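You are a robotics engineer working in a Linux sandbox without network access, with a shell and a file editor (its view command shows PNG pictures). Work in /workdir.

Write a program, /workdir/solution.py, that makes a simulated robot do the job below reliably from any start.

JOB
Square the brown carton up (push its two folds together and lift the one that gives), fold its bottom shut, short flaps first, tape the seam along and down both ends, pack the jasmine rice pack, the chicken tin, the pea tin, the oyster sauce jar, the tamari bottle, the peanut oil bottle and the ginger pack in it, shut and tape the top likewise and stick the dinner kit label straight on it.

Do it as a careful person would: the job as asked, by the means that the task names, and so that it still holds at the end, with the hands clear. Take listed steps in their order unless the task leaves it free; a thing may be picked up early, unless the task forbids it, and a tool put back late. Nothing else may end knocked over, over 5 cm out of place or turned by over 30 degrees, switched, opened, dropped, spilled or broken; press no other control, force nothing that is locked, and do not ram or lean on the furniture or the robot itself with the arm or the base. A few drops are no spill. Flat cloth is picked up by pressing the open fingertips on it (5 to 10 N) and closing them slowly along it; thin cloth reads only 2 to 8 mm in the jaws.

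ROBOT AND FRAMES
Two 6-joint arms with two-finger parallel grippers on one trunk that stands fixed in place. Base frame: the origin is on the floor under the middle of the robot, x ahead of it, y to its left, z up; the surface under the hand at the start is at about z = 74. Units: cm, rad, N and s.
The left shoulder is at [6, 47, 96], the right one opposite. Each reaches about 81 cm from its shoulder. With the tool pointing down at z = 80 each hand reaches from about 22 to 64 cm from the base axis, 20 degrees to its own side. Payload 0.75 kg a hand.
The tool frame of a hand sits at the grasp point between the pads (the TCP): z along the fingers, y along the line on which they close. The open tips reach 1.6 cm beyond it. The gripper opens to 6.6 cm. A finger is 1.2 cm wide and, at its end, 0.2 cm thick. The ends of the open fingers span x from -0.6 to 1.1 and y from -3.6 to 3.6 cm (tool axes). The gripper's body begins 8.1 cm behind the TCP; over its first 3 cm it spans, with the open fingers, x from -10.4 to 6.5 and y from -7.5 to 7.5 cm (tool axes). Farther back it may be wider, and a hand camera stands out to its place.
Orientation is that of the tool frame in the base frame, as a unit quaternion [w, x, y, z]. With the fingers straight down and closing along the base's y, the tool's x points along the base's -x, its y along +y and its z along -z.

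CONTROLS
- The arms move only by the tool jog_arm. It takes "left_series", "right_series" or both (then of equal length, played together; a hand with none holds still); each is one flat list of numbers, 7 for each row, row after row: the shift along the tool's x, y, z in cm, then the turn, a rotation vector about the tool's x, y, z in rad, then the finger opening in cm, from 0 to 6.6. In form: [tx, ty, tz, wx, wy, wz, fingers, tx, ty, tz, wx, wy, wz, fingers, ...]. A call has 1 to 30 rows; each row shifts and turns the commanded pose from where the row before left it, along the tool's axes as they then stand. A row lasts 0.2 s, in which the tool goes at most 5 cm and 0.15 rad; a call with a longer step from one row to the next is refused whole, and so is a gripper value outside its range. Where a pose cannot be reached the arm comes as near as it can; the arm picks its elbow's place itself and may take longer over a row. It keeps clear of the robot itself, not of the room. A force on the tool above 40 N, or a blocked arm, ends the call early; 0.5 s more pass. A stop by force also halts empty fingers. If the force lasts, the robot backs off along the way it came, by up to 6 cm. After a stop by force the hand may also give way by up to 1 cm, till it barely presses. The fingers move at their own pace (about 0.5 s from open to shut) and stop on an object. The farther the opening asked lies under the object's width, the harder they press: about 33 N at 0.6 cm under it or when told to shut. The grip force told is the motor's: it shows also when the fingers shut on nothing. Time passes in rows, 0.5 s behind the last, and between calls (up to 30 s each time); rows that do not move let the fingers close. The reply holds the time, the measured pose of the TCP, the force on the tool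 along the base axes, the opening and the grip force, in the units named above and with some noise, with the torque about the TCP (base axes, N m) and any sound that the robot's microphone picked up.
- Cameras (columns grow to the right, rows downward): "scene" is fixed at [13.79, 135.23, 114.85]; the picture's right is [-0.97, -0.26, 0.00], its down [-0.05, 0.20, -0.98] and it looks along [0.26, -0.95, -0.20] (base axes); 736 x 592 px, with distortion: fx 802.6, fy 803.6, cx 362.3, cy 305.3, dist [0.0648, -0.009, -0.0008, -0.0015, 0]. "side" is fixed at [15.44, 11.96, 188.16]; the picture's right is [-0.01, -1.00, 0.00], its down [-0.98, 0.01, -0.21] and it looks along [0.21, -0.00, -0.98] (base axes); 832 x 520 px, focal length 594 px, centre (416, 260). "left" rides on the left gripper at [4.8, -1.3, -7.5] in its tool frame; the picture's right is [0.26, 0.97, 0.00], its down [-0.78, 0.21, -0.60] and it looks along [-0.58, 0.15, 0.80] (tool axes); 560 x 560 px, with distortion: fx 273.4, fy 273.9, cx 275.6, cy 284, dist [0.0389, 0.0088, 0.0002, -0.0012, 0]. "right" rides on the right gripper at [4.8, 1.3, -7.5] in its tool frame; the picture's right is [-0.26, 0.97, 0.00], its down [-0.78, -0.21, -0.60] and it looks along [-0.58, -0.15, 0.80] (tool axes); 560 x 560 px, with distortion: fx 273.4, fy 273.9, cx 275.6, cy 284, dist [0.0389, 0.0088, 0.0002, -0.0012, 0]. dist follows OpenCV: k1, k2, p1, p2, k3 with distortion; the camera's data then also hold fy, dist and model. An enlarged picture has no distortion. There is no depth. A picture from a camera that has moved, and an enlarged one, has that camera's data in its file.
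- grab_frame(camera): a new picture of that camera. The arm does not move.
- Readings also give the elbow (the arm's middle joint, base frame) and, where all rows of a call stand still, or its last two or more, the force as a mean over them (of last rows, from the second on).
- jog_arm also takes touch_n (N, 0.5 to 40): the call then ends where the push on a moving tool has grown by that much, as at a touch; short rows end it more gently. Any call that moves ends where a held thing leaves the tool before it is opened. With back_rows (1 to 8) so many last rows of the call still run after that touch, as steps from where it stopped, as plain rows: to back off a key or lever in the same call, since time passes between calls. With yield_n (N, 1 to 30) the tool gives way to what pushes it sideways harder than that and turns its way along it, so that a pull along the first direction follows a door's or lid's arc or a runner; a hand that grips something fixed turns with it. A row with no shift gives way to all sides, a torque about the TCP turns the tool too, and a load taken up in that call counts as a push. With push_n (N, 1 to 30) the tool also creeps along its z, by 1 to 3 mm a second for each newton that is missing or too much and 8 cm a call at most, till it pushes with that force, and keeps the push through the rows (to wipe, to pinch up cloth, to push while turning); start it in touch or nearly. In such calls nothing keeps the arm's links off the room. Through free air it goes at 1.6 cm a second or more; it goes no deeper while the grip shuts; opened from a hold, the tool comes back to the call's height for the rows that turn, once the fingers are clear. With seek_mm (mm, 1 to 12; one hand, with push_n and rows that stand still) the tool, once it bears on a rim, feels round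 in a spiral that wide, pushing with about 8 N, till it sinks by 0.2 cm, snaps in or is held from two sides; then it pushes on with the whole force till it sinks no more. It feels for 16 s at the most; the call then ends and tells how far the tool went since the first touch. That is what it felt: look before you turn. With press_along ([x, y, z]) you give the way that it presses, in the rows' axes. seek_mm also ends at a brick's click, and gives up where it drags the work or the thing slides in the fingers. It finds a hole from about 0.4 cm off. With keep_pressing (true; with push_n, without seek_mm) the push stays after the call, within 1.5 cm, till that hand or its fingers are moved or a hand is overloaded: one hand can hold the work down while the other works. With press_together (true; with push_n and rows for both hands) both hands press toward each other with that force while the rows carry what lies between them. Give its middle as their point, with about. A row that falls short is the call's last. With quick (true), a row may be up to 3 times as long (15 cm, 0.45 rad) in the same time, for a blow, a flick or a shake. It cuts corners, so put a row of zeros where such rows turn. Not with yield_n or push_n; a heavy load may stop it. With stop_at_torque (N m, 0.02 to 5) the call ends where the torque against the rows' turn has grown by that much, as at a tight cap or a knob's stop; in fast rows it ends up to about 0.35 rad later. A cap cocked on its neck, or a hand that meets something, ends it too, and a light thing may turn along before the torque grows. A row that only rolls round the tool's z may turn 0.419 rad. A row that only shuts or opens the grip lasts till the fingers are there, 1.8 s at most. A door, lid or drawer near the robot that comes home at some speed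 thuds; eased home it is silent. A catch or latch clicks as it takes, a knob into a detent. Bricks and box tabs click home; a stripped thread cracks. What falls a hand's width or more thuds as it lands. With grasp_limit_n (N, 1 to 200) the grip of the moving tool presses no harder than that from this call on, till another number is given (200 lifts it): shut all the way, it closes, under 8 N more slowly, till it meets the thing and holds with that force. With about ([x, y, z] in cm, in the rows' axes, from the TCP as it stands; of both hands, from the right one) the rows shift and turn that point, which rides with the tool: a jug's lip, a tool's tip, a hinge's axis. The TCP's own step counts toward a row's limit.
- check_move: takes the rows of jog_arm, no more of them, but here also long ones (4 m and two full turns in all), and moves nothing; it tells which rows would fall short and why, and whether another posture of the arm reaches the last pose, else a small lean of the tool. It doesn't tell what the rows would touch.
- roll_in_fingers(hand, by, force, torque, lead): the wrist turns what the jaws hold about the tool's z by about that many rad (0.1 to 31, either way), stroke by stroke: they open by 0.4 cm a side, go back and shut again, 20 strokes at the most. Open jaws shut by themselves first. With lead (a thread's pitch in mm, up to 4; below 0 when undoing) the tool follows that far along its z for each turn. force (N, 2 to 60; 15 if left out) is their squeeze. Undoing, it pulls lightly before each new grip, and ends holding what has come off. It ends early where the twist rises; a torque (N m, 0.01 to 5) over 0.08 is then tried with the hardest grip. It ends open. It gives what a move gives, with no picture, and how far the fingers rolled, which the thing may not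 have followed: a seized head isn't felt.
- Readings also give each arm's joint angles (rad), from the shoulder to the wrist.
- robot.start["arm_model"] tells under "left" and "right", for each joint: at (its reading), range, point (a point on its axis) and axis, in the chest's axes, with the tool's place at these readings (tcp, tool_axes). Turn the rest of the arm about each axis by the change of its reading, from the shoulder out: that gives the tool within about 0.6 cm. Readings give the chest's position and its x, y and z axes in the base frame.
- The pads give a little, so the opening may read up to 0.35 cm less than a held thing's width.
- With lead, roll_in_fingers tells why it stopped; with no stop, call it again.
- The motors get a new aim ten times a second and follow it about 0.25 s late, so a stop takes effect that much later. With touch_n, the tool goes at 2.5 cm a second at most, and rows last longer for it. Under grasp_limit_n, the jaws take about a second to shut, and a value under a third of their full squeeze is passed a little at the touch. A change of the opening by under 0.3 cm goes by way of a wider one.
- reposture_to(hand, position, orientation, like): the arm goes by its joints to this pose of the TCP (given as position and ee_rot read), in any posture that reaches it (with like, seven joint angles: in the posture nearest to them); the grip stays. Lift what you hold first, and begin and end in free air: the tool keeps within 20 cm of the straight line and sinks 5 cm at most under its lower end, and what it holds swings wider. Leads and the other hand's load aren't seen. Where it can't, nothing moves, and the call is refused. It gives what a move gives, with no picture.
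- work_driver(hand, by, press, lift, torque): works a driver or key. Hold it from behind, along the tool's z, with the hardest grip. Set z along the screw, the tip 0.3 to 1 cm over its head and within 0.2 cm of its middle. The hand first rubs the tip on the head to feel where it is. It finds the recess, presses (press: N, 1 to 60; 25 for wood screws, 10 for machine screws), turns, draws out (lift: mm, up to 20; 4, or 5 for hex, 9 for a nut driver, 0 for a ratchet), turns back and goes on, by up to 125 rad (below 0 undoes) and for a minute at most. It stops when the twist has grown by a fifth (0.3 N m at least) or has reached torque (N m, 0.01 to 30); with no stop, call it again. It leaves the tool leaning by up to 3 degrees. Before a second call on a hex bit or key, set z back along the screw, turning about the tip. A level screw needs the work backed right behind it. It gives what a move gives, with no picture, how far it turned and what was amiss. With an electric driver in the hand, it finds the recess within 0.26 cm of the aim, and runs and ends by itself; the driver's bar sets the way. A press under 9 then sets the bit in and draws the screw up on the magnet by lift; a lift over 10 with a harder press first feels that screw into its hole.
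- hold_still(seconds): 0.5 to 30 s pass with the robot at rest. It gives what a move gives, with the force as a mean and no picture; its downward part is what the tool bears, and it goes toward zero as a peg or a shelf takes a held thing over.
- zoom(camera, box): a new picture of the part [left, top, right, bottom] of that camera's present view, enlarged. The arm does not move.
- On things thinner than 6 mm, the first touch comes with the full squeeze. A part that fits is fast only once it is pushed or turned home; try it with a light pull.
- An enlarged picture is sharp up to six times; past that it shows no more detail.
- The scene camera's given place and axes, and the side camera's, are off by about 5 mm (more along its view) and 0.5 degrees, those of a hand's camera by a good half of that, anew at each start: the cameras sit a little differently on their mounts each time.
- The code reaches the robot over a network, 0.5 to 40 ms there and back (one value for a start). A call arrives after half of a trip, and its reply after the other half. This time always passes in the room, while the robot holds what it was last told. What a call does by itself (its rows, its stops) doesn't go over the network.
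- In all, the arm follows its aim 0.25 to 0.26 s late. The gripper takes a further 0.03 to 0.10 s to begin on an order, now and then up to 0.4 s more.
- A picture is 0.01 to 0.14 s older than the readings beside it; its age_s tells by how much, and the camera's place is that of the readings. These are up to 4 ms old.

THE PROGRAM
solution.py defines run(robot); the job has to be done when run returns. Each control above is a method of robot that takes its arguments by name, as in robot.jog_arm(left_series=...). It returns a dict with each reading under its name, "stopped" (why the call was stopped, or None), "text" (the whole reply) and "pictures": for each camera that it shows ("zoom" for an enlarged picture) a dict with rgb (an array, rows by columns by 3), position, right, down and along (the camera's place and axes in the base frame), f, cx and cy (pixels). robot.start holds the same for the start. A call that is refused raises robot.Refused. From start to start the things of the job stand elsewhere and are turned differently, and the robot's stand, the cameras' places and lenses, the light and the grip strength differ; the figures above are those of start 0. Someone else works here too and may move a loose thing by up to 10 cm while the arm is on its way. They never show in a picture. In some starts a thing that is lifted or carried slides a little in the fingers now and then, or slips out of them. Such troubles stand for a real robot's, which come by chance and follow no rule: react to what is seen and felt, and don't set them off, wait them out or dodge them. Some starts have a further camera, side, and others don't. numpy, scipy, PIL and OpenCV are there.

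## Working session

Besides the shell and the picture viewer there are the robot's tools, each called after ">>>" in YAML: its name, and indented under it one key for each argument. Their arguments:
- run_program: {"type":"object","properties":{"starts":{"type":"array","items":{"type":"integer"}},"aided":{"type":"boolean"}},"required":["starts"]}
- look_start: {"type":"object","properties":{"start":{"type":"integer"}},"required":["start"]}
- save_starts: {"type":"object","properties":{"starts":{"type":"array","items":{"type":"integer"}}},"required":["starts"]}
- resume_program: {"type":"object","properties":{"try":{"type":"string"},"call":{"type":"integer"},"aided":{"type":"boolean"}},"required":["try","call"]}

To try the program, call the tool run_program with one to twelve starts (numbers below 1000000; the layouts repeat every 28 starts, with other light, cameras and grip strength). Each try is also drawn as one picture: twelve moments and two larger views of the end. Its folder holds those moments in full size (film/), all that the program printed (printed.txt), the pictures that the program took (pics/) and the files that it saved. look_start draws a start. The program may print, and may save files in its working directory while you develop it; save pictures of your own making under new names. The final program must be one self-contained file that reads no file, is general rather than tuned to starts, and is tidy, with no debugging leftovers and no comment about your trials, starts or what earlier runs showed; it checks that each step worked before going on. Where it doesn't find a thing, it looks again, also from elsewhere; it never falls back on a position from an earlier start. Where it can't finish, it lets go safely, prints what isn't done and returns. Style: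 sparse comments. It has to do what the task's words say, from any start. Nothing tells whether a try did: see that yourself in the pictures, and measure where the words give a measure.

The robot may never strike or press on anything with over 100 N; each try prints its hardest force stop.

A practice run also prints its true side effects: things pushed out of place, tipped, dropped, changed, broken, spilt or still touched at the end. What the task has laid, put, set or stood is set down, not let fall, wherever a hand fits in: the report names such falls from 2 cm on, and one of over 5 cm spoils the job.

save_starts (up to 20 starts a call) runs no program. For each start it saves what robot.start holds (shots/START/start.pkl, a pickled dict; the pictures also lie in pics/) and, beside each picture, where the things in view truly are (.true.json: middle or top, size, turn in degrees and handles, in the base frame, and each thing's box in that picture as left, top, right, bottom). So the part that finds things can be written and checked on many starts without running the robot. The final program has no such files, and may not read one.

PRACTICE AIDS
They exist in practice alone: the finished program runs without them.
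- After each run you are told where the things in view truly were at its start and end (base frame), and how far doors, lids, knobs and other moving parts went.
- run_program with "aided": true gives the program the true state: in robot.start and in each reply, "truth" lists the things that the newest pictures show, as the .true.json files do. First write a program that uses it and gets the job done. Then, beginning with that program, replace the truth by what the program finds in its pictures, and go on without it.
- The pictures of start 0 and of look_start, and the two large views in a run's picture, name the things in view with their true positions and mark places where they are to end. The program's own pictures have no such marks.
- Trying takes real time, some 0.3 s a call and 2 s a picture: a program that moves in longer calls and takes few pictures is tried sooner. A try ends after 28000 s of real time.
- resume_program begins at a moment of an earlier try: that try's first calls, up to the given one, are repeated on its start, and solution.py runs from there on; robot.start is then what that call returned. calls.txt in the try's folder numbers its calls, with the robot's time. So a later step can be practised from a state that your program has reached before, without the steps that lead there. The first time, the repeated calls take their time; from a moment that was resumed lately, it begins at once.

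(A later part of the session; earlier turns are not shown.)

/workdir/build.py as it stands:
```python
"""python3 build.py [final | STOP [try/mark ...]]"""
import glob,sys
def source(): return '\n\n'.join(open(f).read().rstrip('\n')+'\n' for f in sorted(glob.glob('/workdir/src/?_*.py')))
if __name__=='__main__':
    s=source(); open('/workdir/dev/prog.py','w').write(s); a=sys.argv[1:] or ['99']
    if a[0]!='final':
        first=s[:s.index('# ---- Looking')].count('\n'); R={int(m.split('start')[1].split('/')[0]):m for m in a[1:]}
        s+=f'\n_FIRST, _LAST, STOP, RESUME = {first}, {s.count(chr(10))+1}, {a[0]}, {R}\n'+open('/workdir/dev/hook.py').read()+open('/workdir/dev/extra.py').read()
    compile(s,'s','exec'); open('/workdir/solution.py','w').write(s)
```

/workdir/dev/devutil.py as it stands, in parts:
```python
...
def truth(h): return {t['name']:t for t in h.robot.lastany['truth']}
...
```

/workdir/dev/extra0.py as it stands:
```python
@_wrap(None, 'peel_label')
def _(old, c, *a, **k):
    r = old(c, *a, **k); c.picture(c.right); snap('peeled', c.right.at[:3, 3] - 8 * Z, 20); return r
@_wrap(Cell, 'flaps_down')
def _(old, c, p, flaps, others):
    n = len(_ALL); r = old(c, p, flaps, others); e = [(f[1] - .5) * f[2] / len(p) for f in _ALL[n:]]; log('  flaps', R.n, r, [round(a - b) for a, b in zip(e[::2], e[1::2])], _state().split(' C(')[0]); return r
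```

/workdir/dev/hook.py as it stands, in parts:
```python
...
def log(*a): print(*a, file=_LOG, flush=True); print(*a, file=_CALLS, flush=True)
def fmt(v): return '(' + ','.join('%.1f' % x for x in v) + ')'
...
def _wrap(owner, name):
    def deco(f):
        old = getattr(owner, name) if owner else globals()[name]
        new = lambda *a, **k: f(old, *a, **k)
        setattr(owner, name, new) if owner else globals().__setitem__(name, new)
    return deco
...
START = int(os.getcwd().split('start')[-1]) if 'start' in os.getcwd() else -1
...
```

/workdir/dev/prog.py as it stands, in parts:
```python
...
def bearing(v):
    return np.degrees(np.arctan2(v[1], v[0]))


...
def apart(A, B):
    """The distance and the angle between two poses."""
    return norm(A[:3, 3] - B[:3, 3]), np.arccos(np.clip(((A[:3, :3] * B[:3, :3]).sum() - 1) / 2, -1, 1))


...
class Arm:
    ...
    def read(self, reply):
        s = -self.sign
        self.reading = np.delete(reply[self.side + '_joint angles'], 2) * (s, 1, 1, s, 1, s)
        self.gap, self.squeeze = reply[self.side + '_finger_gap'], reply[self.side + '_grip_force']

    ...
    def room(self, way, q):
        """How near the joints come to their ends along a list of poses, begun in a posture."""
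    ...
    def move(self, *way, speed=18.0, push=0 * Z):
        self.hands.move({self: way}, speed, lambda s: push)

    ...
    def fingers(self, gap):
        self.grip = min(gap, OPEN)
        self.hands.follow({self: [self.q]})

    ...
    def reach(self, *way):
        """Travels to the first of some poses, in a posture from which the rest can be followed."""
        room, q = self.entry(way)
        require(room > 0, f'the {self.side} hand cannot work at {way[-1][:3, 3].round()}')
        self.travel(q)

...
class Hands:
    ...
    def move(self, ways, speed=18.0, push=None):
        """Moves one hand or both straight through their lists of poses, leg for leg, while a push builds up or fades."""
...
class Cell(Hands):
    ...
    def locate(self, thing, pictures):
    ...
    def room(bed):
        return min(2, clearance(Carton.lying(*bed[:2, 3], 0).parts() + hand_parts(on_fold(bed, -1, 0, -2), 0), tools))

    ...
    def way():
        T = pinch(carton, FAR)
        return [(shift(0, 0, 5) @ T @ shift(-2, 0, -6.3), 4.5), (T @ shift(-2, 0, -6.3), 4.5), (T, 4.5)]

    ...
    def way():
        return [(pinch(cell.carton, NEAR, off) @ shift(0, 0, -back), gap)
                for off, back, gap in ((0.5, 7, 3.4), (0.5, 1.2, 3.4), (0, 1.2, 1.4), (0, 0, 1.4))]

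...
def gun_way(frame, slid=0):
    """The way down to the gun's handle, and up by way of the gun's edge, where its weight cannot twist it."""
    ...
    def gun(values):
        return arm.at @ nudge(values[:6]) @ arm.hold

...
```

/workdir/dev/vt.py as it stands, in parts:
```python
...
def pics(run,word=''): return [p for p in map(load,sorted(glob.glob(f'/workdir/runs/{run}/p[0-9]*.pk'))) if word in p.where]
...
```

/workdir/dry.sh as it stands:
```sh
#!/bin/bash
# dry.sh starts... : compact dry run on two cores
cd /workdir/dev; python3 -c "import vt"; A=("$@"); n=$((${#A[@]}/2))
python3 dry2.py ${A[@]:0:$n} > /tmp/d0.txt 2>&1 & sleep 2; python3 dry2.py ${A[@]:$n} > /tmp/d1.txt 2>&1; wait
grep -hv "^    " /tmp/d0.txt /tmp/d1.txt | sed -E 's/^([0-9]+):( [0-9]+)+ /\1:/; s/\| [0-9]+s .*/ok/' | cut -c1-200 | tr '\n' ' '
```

```bash
cd /workdir/dev; cat > q8.py <<'E'
from vt import *
for d in sorted(glob.glob('/workdir/runs/08[13]_start*')+glob.glob('/workdir/runs/07[89]_start*')):
    L=open(d+'/moves.txt').read()
    if ' find:' not in L: continue
    A=pics(d.split('/')[-1]); G=[list(g) for k,g in itertools.groupby(A,lambda p:' find:' in p.where and 'gun' not in p.where) if k]
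    for Q in G:
        if len(Q)>12: continue
        c=Q[-1].arm.hands; nxt=[p for p in A if p.n>Q[-1].n]
        if not nxt: continue
        c2=nxt[0].arm.hands
        for t,t2 in zip(c.groceries,c2.groceries):
            if t.frame is not None and t2.frame is not None and np.abs(t.frame-t2.frame).max()>1e-6:
                ok=c.locate(t,Q); tr=[p.truth[t.name] for p in Q if t.name in p.truth]
                print(d[-12:],Q[0].n,len(Q),t.name[:7],ok,'vs old %.1f'%apart(t.frame,t2.frame)[0],t.fallen,t2.fallen,tr and tr[-1]['tilt'])
E
python3 q8.py; cd ..; cp dev/extra0.py dev/extra.py; cat >> dev/extra.py <<'E'
_DROPS = {}
@_wrap(None, 'return_gun')
def _(old, c):
    if START not in (112, 113, 114) or _DROPS: return old(c)
    _DROPS[1] = 1; a = c.right; way = gun_way(c.gun_rest)[::-1]
    if a.room([a.goal, *way], a.q) <= 0: a.reach(*way)
    a.move(way[0], speed=15); a.fingers(6.6); a.fingers(0)
@_wrap(None, 'retrieve_gun')
def _(old, c):
    lost = c.gun.lost; old(c)
    if lost: log('  retrieved: rest', fmt(c.gun_rest[:2, 3]), round(bearing(c.gun_rest[:3, 0])), 'ends', {k: R.truth['red tape gun'][k] for k in ('centre', 'yaw', 'tilt')})
@_wrap(None, 'drag_gun')
def _(old, c):
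    t = R.truth['red tape gun']; log('  drag', R.n, 'seen', fmt(c.gun.frame[:2, 3]), round(bearing(c.gun.frame[:3, 0])), 'true', t['centre'], t['yaw'], t['tilt']); return old(c)
E
./dry.sh 3 20; python3 build.py
```

```text
/078_start41 106 2 pea tin True vs old 0.1 False False 0
/078_start53 382 2 chicken True vs old 0.0 False False 0
/079_start29 413 2 pea tin True vs old 0.1 False False 0
/079_start45 136 2 oyster  True vs old 0.0 False False 0
/079_start55 106 2 chicken True vs old 0.0 False False 0
/079_start55 140 2 pea tin True vs old 0.0 False False 0
/081_start47 121 2 pea tin True vs old 0.0 False False 0
/081_start55 453 2 oyster  True vs old 0.0 False False 0
/081_start62 113 2 oyster  True vs old 0.0 False False 0
083_start100 367 6 pea tin True vs old 0.0 False False 0
083_start100 512 2 oyster  True vs old 0.0 False False 0
083_start101 99 2 chicken True vs old 0.0 False False 0
083_start102 414 2 pea tin True vs old 0.0 False False 0
083_start104 461 2 peanut  True vs old 0.0 True True 90
083_start107 375 2 chicken True vs old 0.0 False False 0
/083_start99 112 2 pea tin True vs old 0.0 False False 0
3:ok 20:ok 
```

>>> run_program:
  starts: [100,104,107,108,109,110,111,112,113,114,115,116]
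  aided: true

```text
start 100: the program ran to its end; ended at 1177 s after 707 calls; force stops 1, the hardest at 40 N; side effects: none; picture: runs/086_start100/film.png
truly, at the start (base frame, cm): brown carton middle [30.1, -13.0, 74.2], turned -83.0 degrees; jasmine rice pack middle [61.4, -10.8, 78.4], turned -49.0 degrees; brown carton inside top [25.1, -13.6, 82.3], turned -83.0 degrees; chicken tin middle [33.2, 16.0, 77.0], turned 112.0 degrees; pea tin middle [55.3, 13.7, 77.7], turned -7.0 degrees; oyster sauce jar middle [47.0, 5.0, 77.3], turned 41.0 degrees; tamari bottle middle [42.9, 13.9, 78.5], turned 45.0 degrees; peanut oil bottle middle [30.8, 28.2, 78.0], turned -54.0 degrees; ginger pack middle [37.3, 5.3, 77.0], turned -71.0 degrees; dinner kit label middle [72.0, -46.7, 81.5], turned -88.0 degrees; brown carton left wall middle [29.7, -10.0, 74.8], turned to 2.0 degrees (shut 90.0, open 0.0); brown carton left top flap middle [38.9, -8.9, 74.8], turned to 0.0 degrees (shut 90.0, open 0.0); brown carton front top flap middle [39.6, -11.9, 74.2], turned to 0.0 degrees (shut 90.0, open 0.0); brown carton back wall middle [31.9, -28.9, 75.1], turned to 178.0 degrees (shut 90.0, open 0.0); brown carton left bottom flap middle [20.5, -11.1, 74.8], turned to 0.0 degrees (shut 90.0, open 0.0); brown carton front bottom flap middle [20.5, -14.1, 74.2], turned to 0.0 degrees (shut 90.0, open 0.0)
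truly, at the end (base frame, cm): brown carton middle [42.8, 5.6, 79.7], turned -33.0 degrees; jasmine rice pack middle [30.8, 0.7, 79.1], turned 147.0 degrees; brown carton inside top [38.4, -1.3, 74.8], turned -33.0 degrees; chicken tin middle [44.8, -2.2, 77.7], turned -112.0 degrees; pea tin middle [42.2, -7.4, 78.4], turned -14.0 degrees; oyster sauce jar middle [38.8, -2.3, 77.8], turned 51.0 degrees; tamari bottle middle [34.1, 6.2, 79.2], turned 61.0 degrees; peanut oil bottle middle [34.7, -5.0, 78.3], turned -72.0 degrees; ginger pack middle [39.4, 3.3, 77.3], turned -123.0 degrees; dinner kit label middle [35.3, -4.3, 85.5], turned -123.0 degrees; knob bezel middle [36.7, 43.7, 74.4], turned -90.0 degrees; red tape gun middle [41.0, -51.5, 76.9], turned 11.0 degrees; stove knob middle [44.7, 44.2, 75.4], turned -60.0 degrees; knob bezel middle [36.7, 51.7, 74.4], turned -90.0 degrees; stove knob middle [44.7, 51.7, 75.4], turned -120.0 degrees; igniter cap middle [52.2, 44.2, 75.5], turned -90.0 degrees
truly, parts that move: brown carton left wall turns from 90 (shut) to 0 (open) degrees: 2 at the start, 2 to 135 on the way, 91.9 at the end; brown carton left top flap turns from 90 (shut) to 0 (open) degrees: 0 at the start, -113.2 to 97.1 on the way, 89.9 at the end; brown carton front top flap turns from 90 (shut) to 0 (open) degrees: 0 at the start, -112.2 to 90.3 on the way, 90.2 at the end; brown carton back wall turns from 90 (shut) to 0 (open) degrees: 178 at the start, 84.3 to 178 on the way, 88.1 at the end; brown carton left bottom flap turns from 90 (shut) to 0 (open) degrees: 0 at the start, -4.1 to 148.6 on the way, 89.7 at the end; brown carton front bottom flap turns from 90 (shut) to 0 (open) degrees: 0 at the start, -2.3 to 90.4 on the way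, 90 at the end; brown carton right wall turns from 90 (shut) to 0 (open) degrees: 2 at the start, 2 to 135 on the way, 91.9 at the end; brown carton right top flap turns from 90 (shut) to 0 (open) degrees: -0 at the start, -107.9 to 95.4 on the way, 89.9 at the end

start 104: the program ran to its end; ended at 1083 s after 647 calls; force stops 0; side effects: none; picture: runs/086_start104/film.png
truly, at the start (base frame, cm): brown carton middle [39.7, 8.0, 74.2], turned -90.0 degrees; jasmine rice pack middle [58.8, 29.3, 78.4], turned -133.0 degrees; brown carton inside top [34.7, 8.0, 82.3], turned -90.0 degrees; chicken tin middle [58.4, 9.9, 77.0], turned 156.0 degrees; pea tin middle [57.4, 47.0, 77.7], turned 44.0 degrees; oyster sauce jar middle [32.5, 31.1, 77.3], turned 40.0 degrees; tamari bottle middle [41.8, 33.1, 78.5], turned -3.0 degrees; peanut oil bottle middle [44.5, 50.3, 78.0], turned 162.0 degrees; ginger pack middle [23.9, 29.5, 77.0], turned -174.0 degrees; dinner kit label middle [61.7, -31.0, 81.5], turned -90.0 degrees; brown carton back bottom flap middle [30.1, -8.0, 75.1], turned to 0.0 degrees (shut 90.0, open 0.0); brown carton front bottom flap middle [30.1, 8.0, 74.2], turned to 0.0 degrees (shut 90.0, open 0.0); brown carton left bottom flap middle [30.5, 11.0, 74.8], turned to 0.0 degrees (shut 90.0, open 0.0); brown carton back wall middle [39.7, -8.0, 75.1], turned to 178.0 degrees (shut 90.0, open 0.0); brown carton left wall middle [39.7, 11.0, 74.8], turned to 2.0 degrees (shut 90.0, open 0.0); brown carton back top flap middle [49.3, -8.0, 75.1], turned to 0.0 degrees (shut 90.0, open 0.0)
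truly, at the end (base frame, cm): brown carton middle [42.6, 5.2, 79.7], turned -32.0 degrees; jasmine rice pack middle [30.8, 0.7, 79.1], turned 148.0 degrees; brown carton inside top [38.3, -1.7, 74.8], turned -32.0 degrees; chicken tin middle [44.7, -2.1, 77.7], turned -104.0 degrees; pea tin middle [42.6, -8.2, 78.4], turned -8.0 degrees; oyster sauce jar middle [38.3, -2.6, 77.6], turned -8.0 degrees; tamari bottle middle [33.8, 5.2, 79.2], turned -1.0 degrees; peanut oil bottle middle [34.6, -5.4, 78.3], turned 96.0 degrees; ginger pack middle [39.3, 3.0, 77.3], turned 57.0 degrees; dinner kit label middle [35.8, -4.6, 85.5], turned -122.0 degrees; red tape gun middle [41.8, -33.8, 76.9], turned 6.0 degrees; knob bezel middle [36.7, 63.7, 74.4], turned -90.0 degrees; stove knob middle [44.7, 64.2, 75.4], turned -60.0 degrees; igniter cap middle [52.2, 64.2, 75.5], turned -90.0 degrees; brown carton back top flap middle [35.7, -4.9, 85.3], turned to 90.2 degrees (shut 90.0, open 0.0); brown carton back wall middle [33.5, -8.4, 79.7], turned to 88.1 degrees (shut 90.0, open 0.0)
truly, parts that move: brown carton back bottom flap turns from 90 (shut) to 0 (open) degrees: 0 at the start, -7.8 to 90.5 on the way, 90 at the end; brown carton front bottom flap turns from 90 (shut) to 0 (open) degrees: 0 at the start, -4.4 to 90.4 on the way, 90 at the end; brown carton left bottom flap turns from 90 (shut) to 0 (open) degrees: 0 at the start, -13.8 to 156.3 on the way, 89.7 at the end; brown carton back wall turns from 90 (shut) to 0 (open) degrees: 178 at the start, 87.7 to 178 on the way, 88.1 at the end; brown carton left wall turns from 90 (shut) to 0 (open) degrees: 2 at the start, 2 to 135 on the way, 91.9 at the end; brown carton back top flap turns from 90 (shut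) to 0 (open) degrees: 0 at the start, -112.1 to 90.3 on the way, 90.2 at the end; brown carton left top flap turns from 90 (shut) to 0 (open) degrees: 0 at the start, -117.8 to 98.5 on the way, 89.9 at the end; brown carton front top flap turns from 90 (shut) to 0 (open) degrees: 0 at the start, -111.4 to 90.3 on the way, 90.2 at the end

start 107: the program ran to its end; ended at 1101 s after 649 calls; force stops 0; side effects: none; picture: runs/086_start107/film.png
truly, at the start (base frame, cm): brown carton middle [35.9, -10.3, 74.2], turned -83.0 degrees; jasmine rice pack middle [58.3, 27.2, 78.4], turned -121.0 degrees; brown carton inside top [31.0, -10.9, 82.3], turned -83.0 degrees; chicken tin middle [35.0, 26.5, 77.0], turned -70.0 degrees; pea tin middle [58.9, 18.9, 77.7], turned 79.0 degrees; oyster sauce jar middle [61.4, 5.9, 77.3], turned -54.0 degrees; tamari bottle middle [44.1, 14.0, 78.5], turned -21.0 degrees; peanut oil bottle middle [51.3, 10.8, 78.0], turned -35.0 degrees; ginger pack middle [37.9, 7.1, 77.0], turned 152.0 degrees; dinner kit label middle [75.0, -42.4, 81.5], turned -107.0 degrees; burner head middle [36.7, 65.3, 75.2], turned -125.0 degrees; flame ring middle [45.4, 74.0, 74.6], turned -90.0 degrees; flame ring middle [45.4, 65.3, 74.6], turned -90.0 degrees; knob bezel middle [36.7, 56.7, 74.4], turned -90.0 degrees; stove knob middle [44.7, 56.7, 75.4], turned -120.0 degrees; brown carton left wall middle [35.5, -7.3, 74.8], turned to 2.0 degrees (shut 90.0, open 0.0)
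truly, at the end (base frame, cm): brown carton middle [40.2, 6.6, 79.7], turned -31.0 degrees; jasmine rice pack middle [28.4, 1.7, 79.1], turned 149.0 degrees; brown carton inside top [35.9, -0.4, 74.8], turned -31.0 degrees; chicken tin middle [42.3, -0.8, 77.7], turned -63.0 degrees; pea tin middle [39.5, -6.8, 78.4], turned -118.0 degrees; oyster sauce jar middle [36.0, -1.5, 77.8], turned -164.0 degrees; tamari bottle middle [31.3, 6.9, 79.2], turned 0.0 degrees; peanut oil bottle middle [32.2, -4.0, 78.3], turned -67.0 degrees; ginger pack middle [36.9, 4.3, 77.3], turned 58.0 degrees; dinner kit label middle [32.6, -3.5, 85.5], turned -121.0 degrees; knob bezel middle [36.7, 48.7, 74.4], turned -90.0 degrees; red tape gun middle [45.3, -51.6, 76.9], turned 11.0 degrees; stove knob middle [44.7, 49.2, 75.4], turned -60.0 degrees; knob bezel middle [36.7, 56.7, 74.4], turned -90.0 degrees; stove knob middle [44.7, 56.7, 75.4], turned -120.0 degrees; igniter cap middle [52.2, 49.2, 75.5], turned -90.0 degrees
truly, parts that move: brown carton left wall turns from 90 (shut) to 0 (open) degrees: 2 at the start, 2 to 135 on the way, 91.6 at the end; brown carton left bottom flap turns from 90 (shut) to 0 (open) degrees: 0 at the start, -4.1 to 142.4 on the way, 89.7 at the end; brown carton front bottom flap turns from 90 (shut) to 0 (open) degrees: 0 at the start, -8.8 to 90.4 on the way, 90 at the end; brown carton left top flap turns from 90 (shut) to 0 (open) degrees: 0 at the start, -102.4 to 96.6 on the way, 90 at the end; brown carton front top flap turns from 90 (shut) to 0 (open) degrees: 0 at the start, -112.5 to 90.3 on the way, 90.2 at the end; brown carton back wall turns from 90 (shut) to 0 (open) degrees: 178 at the start, 83.3 to 178 on the way, 88.4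 at the end; brown carton right bottom flap turns from 90 (shut) to 0 (open) degrees: -0 at the start, -0.8 to 152.9 on the way, 89.7 at the end; brown carton right wall turns from 90 (shut) to 0 (open) degrees: 2 at the start, 2 to 135 on the way, 91.6 at the end

start 108: the program ran to its end; ended at 607 s after 337 calls; force stops 0; side effects: none; picture: runs/086_start108/film.png
truly, at the start (base frame, cm): brown carton middle [44.7, 3.0, 74.2], turned -90.0 degrees; jasmine rice pack middle [65.9, 10.6, 78.4], turned 143.0 degrees; brown carton inside top [39.7, 3.0, 82.3], turned -90.0 degrees; chicken tin middle [31.7, 22.5, 77.0], turned 116.0 degrees; pea tin middle [49.5, 39.2, 77.7], turned -28.0 degrees; oyster sauce jar middle [66.8, 38.3, 77.3], turned -179.0 degrees; tamari bottle middle [57.2, 27.5, 78.5], turned 33.0 degrees; peanut oil bottle middle [42.8, 20.2, 78.0], turned 15.0 degrees; ginger pack middle [33.3, 42.4, 77.0], turned 3.0 degrees; dinner kit label middle [66.7, -36.0, 81.5], turned -90.0 degrees; brown carton back bottom flap middle [35.1, -13.0, 75.1], turned to 0.0 degrees (shut 90.0, open 0.0); brown carton right bottom flap middle [35.5, -16.0, 74.5], turned to -0.0 degrees (shut 90.0, open 0.0); brown carton back wall middle [44.7, -13.0, 75.1], turned to 178.0 degrees (shut 90.0, open 0.0); brown carton front bottom flap middle [35.1, 3.0, 74.2], turned to 0.0 degrees (shut 90.0, open 0.0); brown carton right wall middle [44.7, -16.0, 74.5], turned to 2.0 degrees (shut 90.0, open 0.0); brown carton left bottom flap middle [35.5, 6.0, 74.8], turned to 0.0 degrees (shut 90.0, open 0.0)
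truly, at the end (base frame, cm): brown carton middle [39.0, 7.6, 85.3], turned 56.0 degrees; jasmine rice pack middle [42.2, 45.2, 78.4], turned -138.0 degrees; brown carton inside top [30.3, 3.5, 85.1], turned 56.0 degrees; chicken tin middle [55.8, 45.5, 77.0], turned 159.0 degrees; pea tin middle [30.1, 34.7, 77.7], turned -40.0 degrees; oyster sauce jar middle [66.8, 38.3, 77.3], turned -179.0 degrees; tamari bottle middle [49.8, 43.8, 78.5], turned 47.0 degrees; peanut oil bottle middle [60.2, 39.6, 78.0], turned 46.0 degrees; ginger pack middle [33.3, 42.4, 77.0], turned 3.0 degrees; dinner kit label middle [66.7, -36.0, 81.5], turned -90.0 degrees; brown carton front bottom flap middle [32.1, 7.3, 85.2], turned to 90.3 degrees (shut 90.0, open 0.0); brown carton left bottom flap middle [29.9, 3.3, 92.5], turned to 90.0 degrees (shut 90.0, open 0.0); red tape gun middle [46.2, -39.2, 76.9], turned 11.0 degrees; brown carton left wall middle [34.2, 0.5, 96.5], turned to 92.0 degrees (shut 90.0, open 0.0); brown carton front top flap middle [46.9, 2.2, 85.3], turned to 1.0 degrees (shut 90.0, open 0.0); stove knob middle [49.7, 59.2, 75.4], turned -60.0 degrees
truly, parts that move: brown carton back bottom flap turns from 90 (shut) to 0 (open) degrees: 0 at the start, -8.8 to 90.4 on the way, 90 at the end; brown carton right bottom flap turns from 90 (shut) to 0 (open) degrees: -0 at the start, -0.1 to 150.9 on the way, 90 at the end; brown carton back wall turns from 90 (shut) to 0 (open) degrees: 178 at the start, 87.7 to 178 on the way, 88 at the end; brown carton front bottom flap turns from 90 (shut) to 0 (open) degrees: 0 at the start, -3.8 to 90.4 on the way, 90.3 at the end; brown carton right wall turns from 90 (shut) to 0 (open) degrees: 2 at the start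, 2 to 135 on the way, 92 at the end; brown carton left bottom flap turns from 90 (shut) to 0 (open) degrees: 0 at the start, -3 to 152.4 on the way, 90 at the end; brown carton left wall turns from 90 (shut) to 0 (open) degrees: 2 at the start, 2 to 135 on the way, 92 at the end; brown carton left top flap turns from 90 (shut) to 0 (open) degrees: 0 at the start, 0 to 0 on the way, 0 at the end
the carton does not look as it should

start 109: the program ran to its end; ended at 1106 s after 639 calls; force stops 0; side effects: none; picture: runs/086_start109/film.png
truly, at the start (base frame, cm): brown carton middle [44.7, -7.0, 74.2], turned -90.0 degrees; jasmine rice pack middle [64.4, 27.4, 78.4], turned 118.0 degrees; brown carton inside top [39.7, -7.0, 82.3], turned -90.0 degrees; chicken tin middle [63.9, -11.4, 77.0], turned -88.0 degrees; pea tin middle [38.8, 35.1, 77.7], turned -72.0 degrees; oyster sauce jar middle [65.0, 10.1, 77.3], turned 180.0 degrees; tamari bottle middle [49.1, 14.5, 78.5], turned 167.0 degrees; peanut oil bottle middle [45.9, 34.7, 78.0], turned -69.0 degrees; ginger pack middle [29.8, 14.9, 77.0], turned 120.0 degrees; dinner kit label middle [66.7, -46.0, 81.5], turned -90.0 degrees; brown carton back bottom flap middle [35.1, -23.0, 75.1], turned to 0.0 degrees (shut 90.0, open 0.0); brown carton front bottom flap middle [35.1, -7.0, 74.2], turned to 0.0 degrees (shut 90.0, open 0.0); brown carton left bottom flap middle [35.5, -4.0, 74.8], turned to 0.0 degrees (shut 90.0, open 0.0); brown carton right bottom flap middle [35.5, -26.0, 74.5], turned to -0.0 degrees (shut 90.0, open 0.0); brown carton back wall middle [44.7, -23.0, 75.1], turned to 178.0 degrees (shut 90.0, open 0.0); brown carton left wall middle [44.7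, -4.0, 74.8], turned to 2.0 degrees (shut 90.0, open 0.0)
truly, at the end (base frame, cm): brown carton middle [41.6, 6.1, 79.7], turned -31.0 degrees; jasmine rice pack middle [29.7, 1.1, 79.1], turned 149.0 degrees; brown carton inside top [37.4, -0.9, 74.8], turned -31.0 degrees; chicken tin middle [43.4, -1.3, 77.7], turned -102.0 degrees; pea tin middle [41.2, -7.3, 78.4], turned -63.0 degrees; oyster sauce jar middle [37.5, -2.0, 77.8], turned -178.0 degrees; tamari bottle middle [32.4, 6.0, 79.2], turned -179.0 degrees; peanut oil bottle middle [33.5, -4.7, 78.3], turned -176.0 degrees; ginger pack middle [38.4, 3.8, 77.3], turned 59.0 degrees; dinner kit label middle [34.8, -4.4, 85.5], turned -122.0 degrees; red tape gun middle [46.4, -48.7, 76.9], turned 7.0 degrees; knob bezel middle [41.7, 48.7, 74.4], turned -90.0 degrees; stove knob middle [49.7, 49.2, 75.4], turned -60.0 degrees; knob bezel middle [41.7, 56.7, 74.4], turned -90.0 degrees; stove knob middle [49.7, 56.7, 75.4], turned -120.0 degrees; igniter cap middle [57.2, 49.2, 75.5], turned -90.0 degrees
truly, parts that move: brown carton back bottom flap turns from 90 (shut) to 0 (open) degrees: 0 at the start, -8.5 to 90.4 on the way, 90 at the end; brown carton front bottom flap turns from 90 (shut) to 0 (open) degrees: 0 at the start, -3.7 to 90.4 on the way, 90 at the end; brown carton left bottom flap turns from 90 (shut) to 0 (open) degrees: 0 at the start, -4.1 to 151.3 on the way, 89.7 at the end; brown carton right bottom flap turns from 90 (shut) to 0 (open) degrees: -0 at the start, -0.3 to 153.8 on the way, 89.7 at the end; brown carton back wall turns from 90 (shut) to 0 (open) degrees: 178 at the start, 86.6 to 178 on the way, 88.1 at the end; brown carton left wall turns from 90 (shut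) to 0 (open) degrees: 2 at the start, 2 to 135 on the way, 91.9 at the end; brown carton right wall turns from 90 (shut) to 0 (open) degrees: 2 at the start, 2 to 135 on the way, 91.9 at the end; brown carton back top flap turns from 90 (shut) to 0 (open) degrees: 0 at the start, -109.3 to 90.3 on the way, 90.2 at the end

start 110: the program ran to its end; ended at 1229 s after 735 calls; force stops 0; side effects: none; picture: runs/086_start110/film.png
truly, at the start (base frame, cm): brown carton middle [44.7, 8.0, 74.2], turned -90.0 degrees; jasmine rice pack middle [31.3, 38.6, 78.4], turned 162.0 degrees; brown carton inside top [39.7, 8.0, 82.3], turned -90.0 degrees; chicken tin middle [53.1, 30.5, 77.0], turned 168.0 degrees; pea tin middle [63.1, 13.4, 77.7], turned 106.0 degrees; oyster sauce jar middle [35.6, 47.8, 77.3], turned -118.0 degrees; tamari bottle middle [61.1, 44.0, 78.5], turned 158.0 degrees; peanut oil bottle middle [52.9, 22.9, 78.0], turned 94.0 degrees; ginger pack middle [38.9, 40.2, 77.0], turned 29.0 degrees; dinner kit label middle [66.7, -31.0, 81.5], turned -90.0 degrees; brown carton back bottom flap middle [35.1, -8.0, 75.1], turned to 0.0 degrees (shut 90.0, open 0.0); brown carton front bottom flap middle [35.1, 8.0, 74.2], turned to 0.0 degrees (shut 90.0, open 0.0); brown carton left bottom flap middle [35.5, 11.0, 74.8], turned to 0.0 degrees (shut 90.0, open 0.0); brown carton back wall middle [44.7, -8.0, 75.1], turned to 178.0 degrees (shut 90.0, open 0.0); brown carton right bottom flap middle [35.5, -11.0, 74.5], turned to -0.0 degrees (shut 90.0, open 0.0); brown carton left wall middle [44.7, 11.0, 74.8], turned to 2.0 degrees (shut 90.0, open 0.0)
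truly, at the end (base frame, cm): brown carton middle [41.2, 5.8, 79.7], turned -33.0 degrees; jasmine rice pack middle [29.2, 1.0, 79.1], turned 147.0 degrees; brown carton inside top [36.8, -1.1, 74.8], turned -33.0 degrees; chicken tin middle [43.5, -2.0, 77.7], turned -177.0 degrees; pea tin middle [40.5, -7.8, 78.4], turned 128.0 degrees; oyster sauce jar middle [36.8, -2.0, 77.8], turned 99.0 degrees; tamari bottle middle [32.5, 6.1, 79.2], turned 132.0 degrees; peanut oil bottle middle [32.9, -4.9, 78.3], turned 79.0 degrees; ginger pack middle [37.9, 3.6, 77.3], turned -123.0 degrees; dinner kit label middle [34.1, -3.3, 85.5], turned -123.0 degrees; red tape gun middle [45.4, -34.1, 76.9], turned 6.0 degrees; knob bezel middle [41.7, 63.7, 74.4], turned -90.0 degrees; stove knob middle [49.7, 64.2, 75.4], turned -60.0 degrees; brown carton back top flap middle [34.0, -4.2, 85.3], turned to 90.2 degrees (shut 90.0, open 0.0); brown carton back wall middle [31.8, -7.7, 79.7], turned to 88.0 degrees (shut 90.0, open 0.0); brown carton right top flap middle [42.6, -4.7, 84.9], turned to 89.9 degrees (shut 90.0, open 0.0)
truly, parts that move: brown carton back bottom flap turns from 90 (shut) to 0 (open) degrees: 0 at the start, -9.4 to 90.4 on the way, 90 at the end; brown carton front bottom flap turns from 90 (shut) to 0 (open) degrees: 0 at the start, -4.8 to 90.5 on the way, 90 at the end; brown carton left bottom flap turns from 90 (shut) to 0 (open) degrees: 0 at the start, -2.5 to 153.1 on the way, 89.7 at the end; brown carton back wall turns from 90 (shut) to 0 (open) degrees: 178 at the start, 87.7 to 178 on the way, 88 at the end; brown carton right bottom flap turns from 90 (shut) to 0 (open) degrees: -0 at the start, -0.9 to 153.2 on the way, 89.7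 at the end; brown carton left wall turns from 90 (shut) to 0 (open) degrees: 2 at the start, 2 to 135 on the way, 92 at the end; brown carton left top flap turns from 90 (shut) to 0 (open) degrees: 0 at the start, -102.2 to 98.1 on the way, 89.9 at the end; brown carton front top flap turns from 90 (shut) to 0 (open) degrees: 0 at the start, -113.8 to 90.3 on the way, 90.2 at the end
the peanut oil bottle slipped out of the fingers

start 111: the program ran to its end; ended at 1114 s after 665 calls; force stops 0; side effects: none; picture: runs/086_start111/film.png
truly, at the start (base frame, cm): brown carton middle [35.5, -2.7, 74.2], turned -80.0 degrees; jasmine rice pack middle [54.9, 20.8, 78.4], turned -130.0 degrees; brown carton inside top [30.6, -3.5, 82.3], turned -80.0 degrees; chicken tin middle [52.0, 28.8, 77.0], turned 96.0 degrees; pea tin middle [58.3, 37.2, 77.7], turned -52.0 degrees; oyster sauce jar middle [40.2, 26.3, 77.3], turned -80.0 degrees; tamari bottle middle [44.9, 16.0, 78.5], turned 48.0 degrees; peanut oil bottle middle [28.4, 26.6, 78.0], turned -158.0 degrees; ginger pack middle [42.5, 33.8, 77.0], turned 91.0 degrees; dinner kit label middle [69.1, -31.6, 81.5], turned -105.0 degrees; brown carton back wall middle [38.2, -18.4, 75.1], turned to 178.0 degrees (shut 90.0, open 0.0); brown carton left wall middle [34.9, 0.3, 74.8], turned to 2.0 degrees (shut 90.0, open 0.0); brown carton front bottom flap middle [26.0, -4.3, 74.2], turned to 0.0 degrees (shut 90.0, open 0.0); brown carton back bottom flap middle [28.7, -20.1, 75.1], turned to 0.0 degrees (shut 90.0, open 0.0); brown carton left bottom flap middle [25.8, -1.3, 74.8], turned to 0.0 degrees (shut 90.0, open 0.0); brown carton front top flap middle [44.9, -1.0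, 74.2], turned to 0.0 degrees (shut 90.0, open 0.0)
truly, at the end (base frame, cm): brown carton middle [41.5, 5.0, 79.7], turned -34.0 degrees; jasmine rice pack middle [29.9, 0.6, 79.1], turned 146.0 degrees; brown carton inside top [37.0, -1.8, 74.8], turned -34.0 degrees; chicken tin middle [43.3, -2.6, 77.7], turned 173.0 degrees; pea tin middle [40.6, -8.7, 78.4], turned -144.0 degrees; oyster sauce jar middle [37.1, -2.9, 77.8], turned 17.0 degrees; tamari bottle middle [32.8, 5.5, 79.2], turned 65.0 degrees; peanut oil bottle middle [33.3, -5.4, 78.3], turned -171.0 degrees; ginger pack middle [38.2, 2.7, 77.3], turned 56.0 degrees; dinner kit label middle [34.0, -4.3, 85.5], turned -124.0 degrees; red tape gun middle [42.4, -38.4, 76.9], turned 9.0 degrees; stove knob middle [44.7, 54.2, 75.4], turned -60.0 degrees; igniter cap middle [52.2, 54.2, 75.5], turned -90.0 degrees; knob bezel middle [36.7, 61.7, 74.4], turned -90.0 degrees; stove knob middle [44.7, 61.7, 75.4], turned -120.0 degrees; battery middle [52.7, 61.7, 76.9], turned -90.0 degrees
truly, parts that move: brown carton back wall turns from 90 (shut) to 0 (open) degrees: 178 at the start, 87.6 to 178 on the way, 88.3 at the end; brown carton left wall turns from 90 (shut) to 0 (open) degrees: 2 at the start, 2 to 135 on the way, 91.7 at the end; brown carton front bottom flap turns from 90 (shut) to 0 (open) degrees: 0 at the start, -6 to 90.4 on the way, 90 at the end; brown carton back bottom flap turns from 90 (shut) to 0 (open) degrees: 0 at the start, -9.1 to 90.4 on the way, 90 at the end; brown carton left bottom flap turns from 90 (shut) to 0 (open) degrees: 0 at the start, -4 to 148.2 on the way, 89.7 at the end; brown carton front top flap turns from 90 (shut) to 0 (open) degrees: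 0 at the start, -111.6 to 90.3 on the way, 90.2 at the end; brown carton back top flap turns from 90 (shut) to 0 (open) degrees: 0 at the start, -113.5 to 90.3 on the way, 90.2 at the end; brown carton left top flap turns from 90 (shut) to 0 (open) degrees: 0 at the start, -102.2 to 97.5 on the way, 89.9 at the end

start 112: the program ran to its end; ended at 1122 s after 641 calls; force stops 0; side effects: kit carton back top is still touched; kit carton front top is still touched; picture: runs/086_start112/film.png
truly, at the start (base frame, cm): jasmine rice pack middle [48.2, 43.9, 78.4], turned 143.0 degrees; brown carton inside top [41.2, 6.3, 82.3], turned -102.0 degrees; chicken tin middle [65.9, 17.1, 77.0], turned 174.0 degrees; pea tin middle [61.0, 39.0, 77.7], turned -65.0 degrees; oyster sauce jar middle [46.7, 30.9, 77.3], turned 89.0 degrees; tamari bottle middle [32.0, 35.0, 78.5], turned 75.0 degrees; peanut oil bottle middle [53.4, 33.2, 78.0], turned -109.0 degrees; ginger pack middle [60.7, 28.2, 77.0], turned -103.0 degrees; dinner kit label middle [69.3, -31.4, 81.5], turned -110.0 degrees; brown carton back bottom flap middle [33.3, -8.4, 75.1], turned to 0.0 degrees (shut 90.0, open 0.0); brown carton right bottom flap middle [33.1, -11.4, 74.5], turned to -0.0 degrees (shut 90.0, open 0.0); brown carton back wall middle [42.8, -10.4, 75.1], turned to 178.0 degrees (shut 90.0, open 0.0); brown carton front bottom flap middle [36.6, 7.3, 74.2], turned to 0.0 degrees (shut 90.0, open 0.0); brown carton right wall middle [42.1, -13.3, 74.5], turned to 2.0 degrees (shut 90.0, open 0.0); brown carton left bottom flap middle [37.7, 10.2, 74.8], turned to 0.0 degrees (shut 90.0, open 0.0); brown carton left wall middle [46.7, 8.2, 74.8],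 turned to 2.0 degrees (shut 90.0, open 0.0)
truly, at the end (base frame, cm): brown carton middle [41.0, 6.0, 79.7], turned -32.0 degrees; jasmine rice pack middle [29.1, 1.2, 79.1], turned 148.0 degrees; brown carton inside top [36.6, -0.9, 74.8], turned -32.0 degrees; chicken tin middle [42.8, -1.4, 77.7], turned 33.0 degrees; pea tin middle [40.3, -7.6, 78.4], turned -147.0 degrees; oyster sauce jar middle [36.8, -2.0, 77.8], turned 121.0 degrees; tamari bottle middle [32.1, 5.8, 79.2], turned 82.0 degrees; peanut oil bottle middle [32.9, -4.5, 78.3], turned 144.0 degrees; ginger pack middle [37.8, 4.0, 77.3], turned -122.0 degrees; dinner kit label middle [69.3, -31.4, 81.5], turned -110.0 degrees; brown carton left top flap middle [30.3, 2.8, 84.9], turned to 90.0 degrees (shut 90.0, open 0.0); brown carton back top flap middle [34.0, -4.2, 85.3], turned to 90.3 degrees (shut 90.0, open 0.0); brown carton front top flap middle [38.8, 2.5, 85.3], turned to 90.3 degrees (shut 90.0, open 0.0); brown carton left wall middle [26.9, 5.1, 79.7], turned to 91.9 degrees (shut 90.0, open 0.0); brown carton left bottom flap middle [30.3, 2.8, 74.5], turned to 89.8 degrees (shut 90.0, open 0.0); brown carton back wall middle [31.8, -7.6, 79.7], turned to 88.1 degrees (shut 90.0, open 0.0)
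truly, parts that move: brown carton back bottom flap turns from 90 (shut) to 0 (open) degrees: 0 at the start, -8 to 90.4 on the way, 90 at the end; brown carton right bottom flap turns from 90 (shut) to 0 (open) degrees: -0 at the start, -1.2 to 153.5 on the way, 89.9 at the end; brown carton back wall turns from 90 (shut) to 0 (open) degrees: 178 at the start, 87.7 to 178 on the way, 88.1 at the end; brown carton front bottom flap turns from 90 (shut) to 0 (open) degrees: 0 at the start, -2.9 to 90.4 on the way, 90.1 at the end; brown carton right wall turns from 90 (shut) to 0 (open) degrees: 2 at the start, 2 to 135 on the way, 91.9 at the end; brown carton left bottom flap turns from 90 (shut) to 0 (open) degrees: 0 at the start, -4 to 154 on the way, 89.8 at the end; brown carton left wall turns from 90 (shut) to 0 (open) degrees: 2 at the start, 2 to 135 on the way, 91.9 at the end; brown carton left top flap turns from 90 (shut) to 0 (open) degrees: 0 at the start, -102.5 to 99.8 on the way, 90 at the end
the carton did not open
The tape gun is not back in its place: the tape gun is not to be seen.
the right hand cannot work at [ 54. -41. 114.]

start 113: the program ran to its end; ended at 988 s after 596 calls; force stops 0; side effects: kit carton back top is still touched; kit carton front top is still touched; picture: runs/086_start113/film.png
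truly, at the start (base frame, cm): brown carton middle [48.8, -12.9, 74.2], turned -87.0 degrees; jasmine rice pack middle [57.6, 8.3, 78.4], turned 39.0 degrees; brown carton inside top [43.8, -13.1, 82.3], turned -87.0 degrees; chicken tin middle [48.9, 9.6, 77.0], turned -147.0 degrees; pea tin middle [56.1, 23.0, 77.7], turned 141.0 degrees; oyster sauce jar middle [43.4, 19.0, 77.3], turned 136.0 degrees; tamari bottle middle [46.3, 28.1, 78.5], turned -18.0 degrees; peanut oil bottle middle [35.2, 33.1, 78.0], turned -167.0 degrees; ginger pack middle [30.3, 17.2, 77.0], turned 165.0 degrees; dinner kit label middle [75.1, -42.8, 81.5], turned -114.0 degrees; brown carton left bottom flap middle [39.4, -10.4, 74.8], turned to 0.0 degrees (shut 90.0, open 0.0); brown carton front bottom flap middle [39.1, -13.4, 74.2], turned to 0.0 degrees (shut 90.0, open 0.0); brown carton back bottom flap middle [40.0, -29.4, 75.1], turned to 0.0 degrees (shut 90.0, open 0.0); brown carton left wall middle [48.6, -9.9, 74.8], turned to 2.0 degrees (shut 90.0, open 0.0); brown carton right bottom flap middle [40.6, -32.3, 74.5], turned to -0.0 degrees (shut 90.0, open 0.0); knob bezel middle [41.7, 48.7, 74.4], turned -90.0 degrees
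truly, at the end (base frame, cm): brown carton middle [42.5, 4.8, 79.7], turned -34.0 degrees; jasmine rice pack middle [30.5, 0.2, 79.1], turned 146.0 degrees; brown carton inside top [38.0, -2.0, 74.8], turned -34.0 degrees; chicken tin middle [44.4, -3.1, 77.7], turned 98.0 degrees; pea tin middle [41.6, -8.6, 78.4], turned 107.0 degrees; oyster sauce jar middle [37.9, -3.0, 77.8], turned 173.0 degrees; tamari bottle middle [33.5, 5.2, 79.2], turned -18.0 degrees; peanut oil bottle middle [34.0, -5.4, 78.3], turned 158.0 degrees; ginger pack middle [39.5, 2.5, 77.3], turned 56.0 degrees; dinner kit label middle [75.1, -42.8, 81.5], turned -114.0 degrees; brown carton left top flap middle [31.8, 2.0, 84.9], turned to 90.0 degrees (shut 90.0, open 0.0); brown carton back top flap middle [35.2, -5.1, 85.3], turned to 90.3 degrees (shut 90.0, open 0.0); brown carton front top flap middle [40.3, 1.4, 85.3], turned to 90.3 degrees (shut 90.0, open 0.0); brown carton left wall middle [28.5, 4.4, 79.7], turned to 91.8 degrees (shut 90.0, open 0.0); brown carton left bottom flap middle [31.8, 2.0, 74.5], turned to 89.7 degrees (shut 90.0, open 0.0); brown carton back wall middle [33.0, -8.5, 79.7], turned to 88.2 degrees (shut 90.0, open 0.0)
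truly, parts that move: brown carton left bottom flap turns from 90 (shut) to 0 (open) degrees: 0 at the start, -4.2 to 150.1 on the way, 89.7 at the end; brown carton front bottom flap turns from 90 (shut) to 0 (open) degrees: 0 at the start, -4.7 to 90.4 on the way, 90.1 at the end; brown carton back bottom flap turns from 90 (shut) to 0 (open) degrees: 0 at the start, -6.6 to 90.4 on the way, 90 at the end; brown carton left wall turns from 90 (shut) to 0 (open) degrees: 2 at the start, 2 to 135 on the way, 91.8 at the end; brown carton right bottom flap turns from 90 (shut) to 0 (open) degrees: -0 at the start, -1.9 to 153.1 on the way, 89.9 at the end; brown carton right wall turns from 90 (shut) to 0 (open) degrees: 2 at the start, 2 to 135 on the way, 91.8 at the end; brown carton back wall turns from 90 (shut) to 0 (open) degrees: 178 at the start, 85.7 to 178 on the way, 88.2 at the end; brown carton right top flap turns from 90 (shut) to 0 (open) degrees: -0 at the start, -107.2 to 94.7 on the way, 90 at the end
The tape gun is not back in its place: the tape gun lies out of reach.
the tape gun does not lie flat

start 114: the program ran to its end; ended at 983 s after 569 calls; force stops 0; side effects: kit carton back top is still touched; kit carton front top is still touched; picture: runs/086_start114/film.png
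truly, at the start (base frame, cm): brown carton middle [49.7, -7.0, 74.2], turned -90.0 degrees; jasmine rice pack middle [54.8, 23.5, 78.4], turned -67.0 degrees; brown carton inside top [44.7, -7.0, 82.3], turned -90.0 degrees; chicken tin middle [70.1, 18.9, 77.0], turned -10.0 degrees; pea tin middle [49.0, 8.4, 77.7], turned 118.0 degrees; oyster sauce jar middle [66.9, 28.2, 77.3], turned -22.0 degrees; tamari bottle middle [44.9, 18.6, 78.5], turned 179.0 degrees; peanut oil bottle middle [47.7, 34.2, 78.0], turned -124.0 degrees; ginger pack middle [57.0, 33.1, 77.0], turned 48.0 degrees; dinner kit label middle [71.7, -46.0, 81.5], turned -90.0 degrees; brown carton left bottom flap middle [40.5, -4.0, 74.8], turned to 0.0 degrees (shut 90.0, open 0.0); brown carton front bottom flap middle [40.1, -7.0, 74.2], turned to 0.0 degrees (shut 90.0, open 0.0); brown carton back bottom flap middle [40.1, -23.0, 75.1], turned to 0.0 degrees (shut 90.0, open 0.0); brown carton left wall middle [49.7, -4.0, 74.8], turned to 2.0 degrees (shut 90.0, open 0.0); brown carton right bottom flap middle [40.5, -26.0, 74.5], turned to -0.0 degrees (shut 90.0, open 0.0); brown carton back wall middle [49.7, -23.0, 75.1], turned to 178.0 degrees (shut 90.0, open 0.0)
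truly, at the end (base frame, cm): brown carton middle [41.5, 6.2, 79.7], turned -32.0 degrees; jasmine rice pack middle [29.6, 1.3, 79.1], turned -32.0 degrees; brown carton inside top [37.2, -0.7, 74.8], turned -32.0 degrees; chicken tin middle [43.4, -1.2, 77.7], turned 67.0 degrees; pea tin middle [40.7, -7.4, 78.4], turned 103.0 degrees; oyster sauce jar middle [37.3, -1.8, 77.8], turned -31.0 degrees; tamari bottle middle [32.3, 6.5, 79.2], turned -169.0 degrees; peanut oil bottle middle [33.3, -4.4, 78.3], turned 126.0 degrees; ginger pack middle [38.3, 4.1, 77.3], turned -122.0 degrees; dinner kit label middle [71.7, -46.0, 81.5], turned -90.0 degrees; brown carton left top flap middle [30.9, 3.1, 84.9], turned to 90.0 degrees (shut 90.0, open 0.0); brown carton back top flap middle [34.6, -3.9, 85.3], turned to 90.3 degrees (shut 90.0, open 0.0); brown carton front top flap middle [39.4, 2.8, 85.3], turned to 90.3 degrees (shut 90.0, open 0.0); brown carton left wall middle [27.5, 5.4, 79.7], turned to 91.6 degrees (shut 90.0, open 0.0); brown carton left bottom flap middle [30.9, 3.1, 74.5], turned to 89.7 degrees (shut 90.0, open 0.0); brown carton back wall middle [32.4, -7.4, 79.7], turned to 88.4 degrees (shut 90.0, open 0.0)
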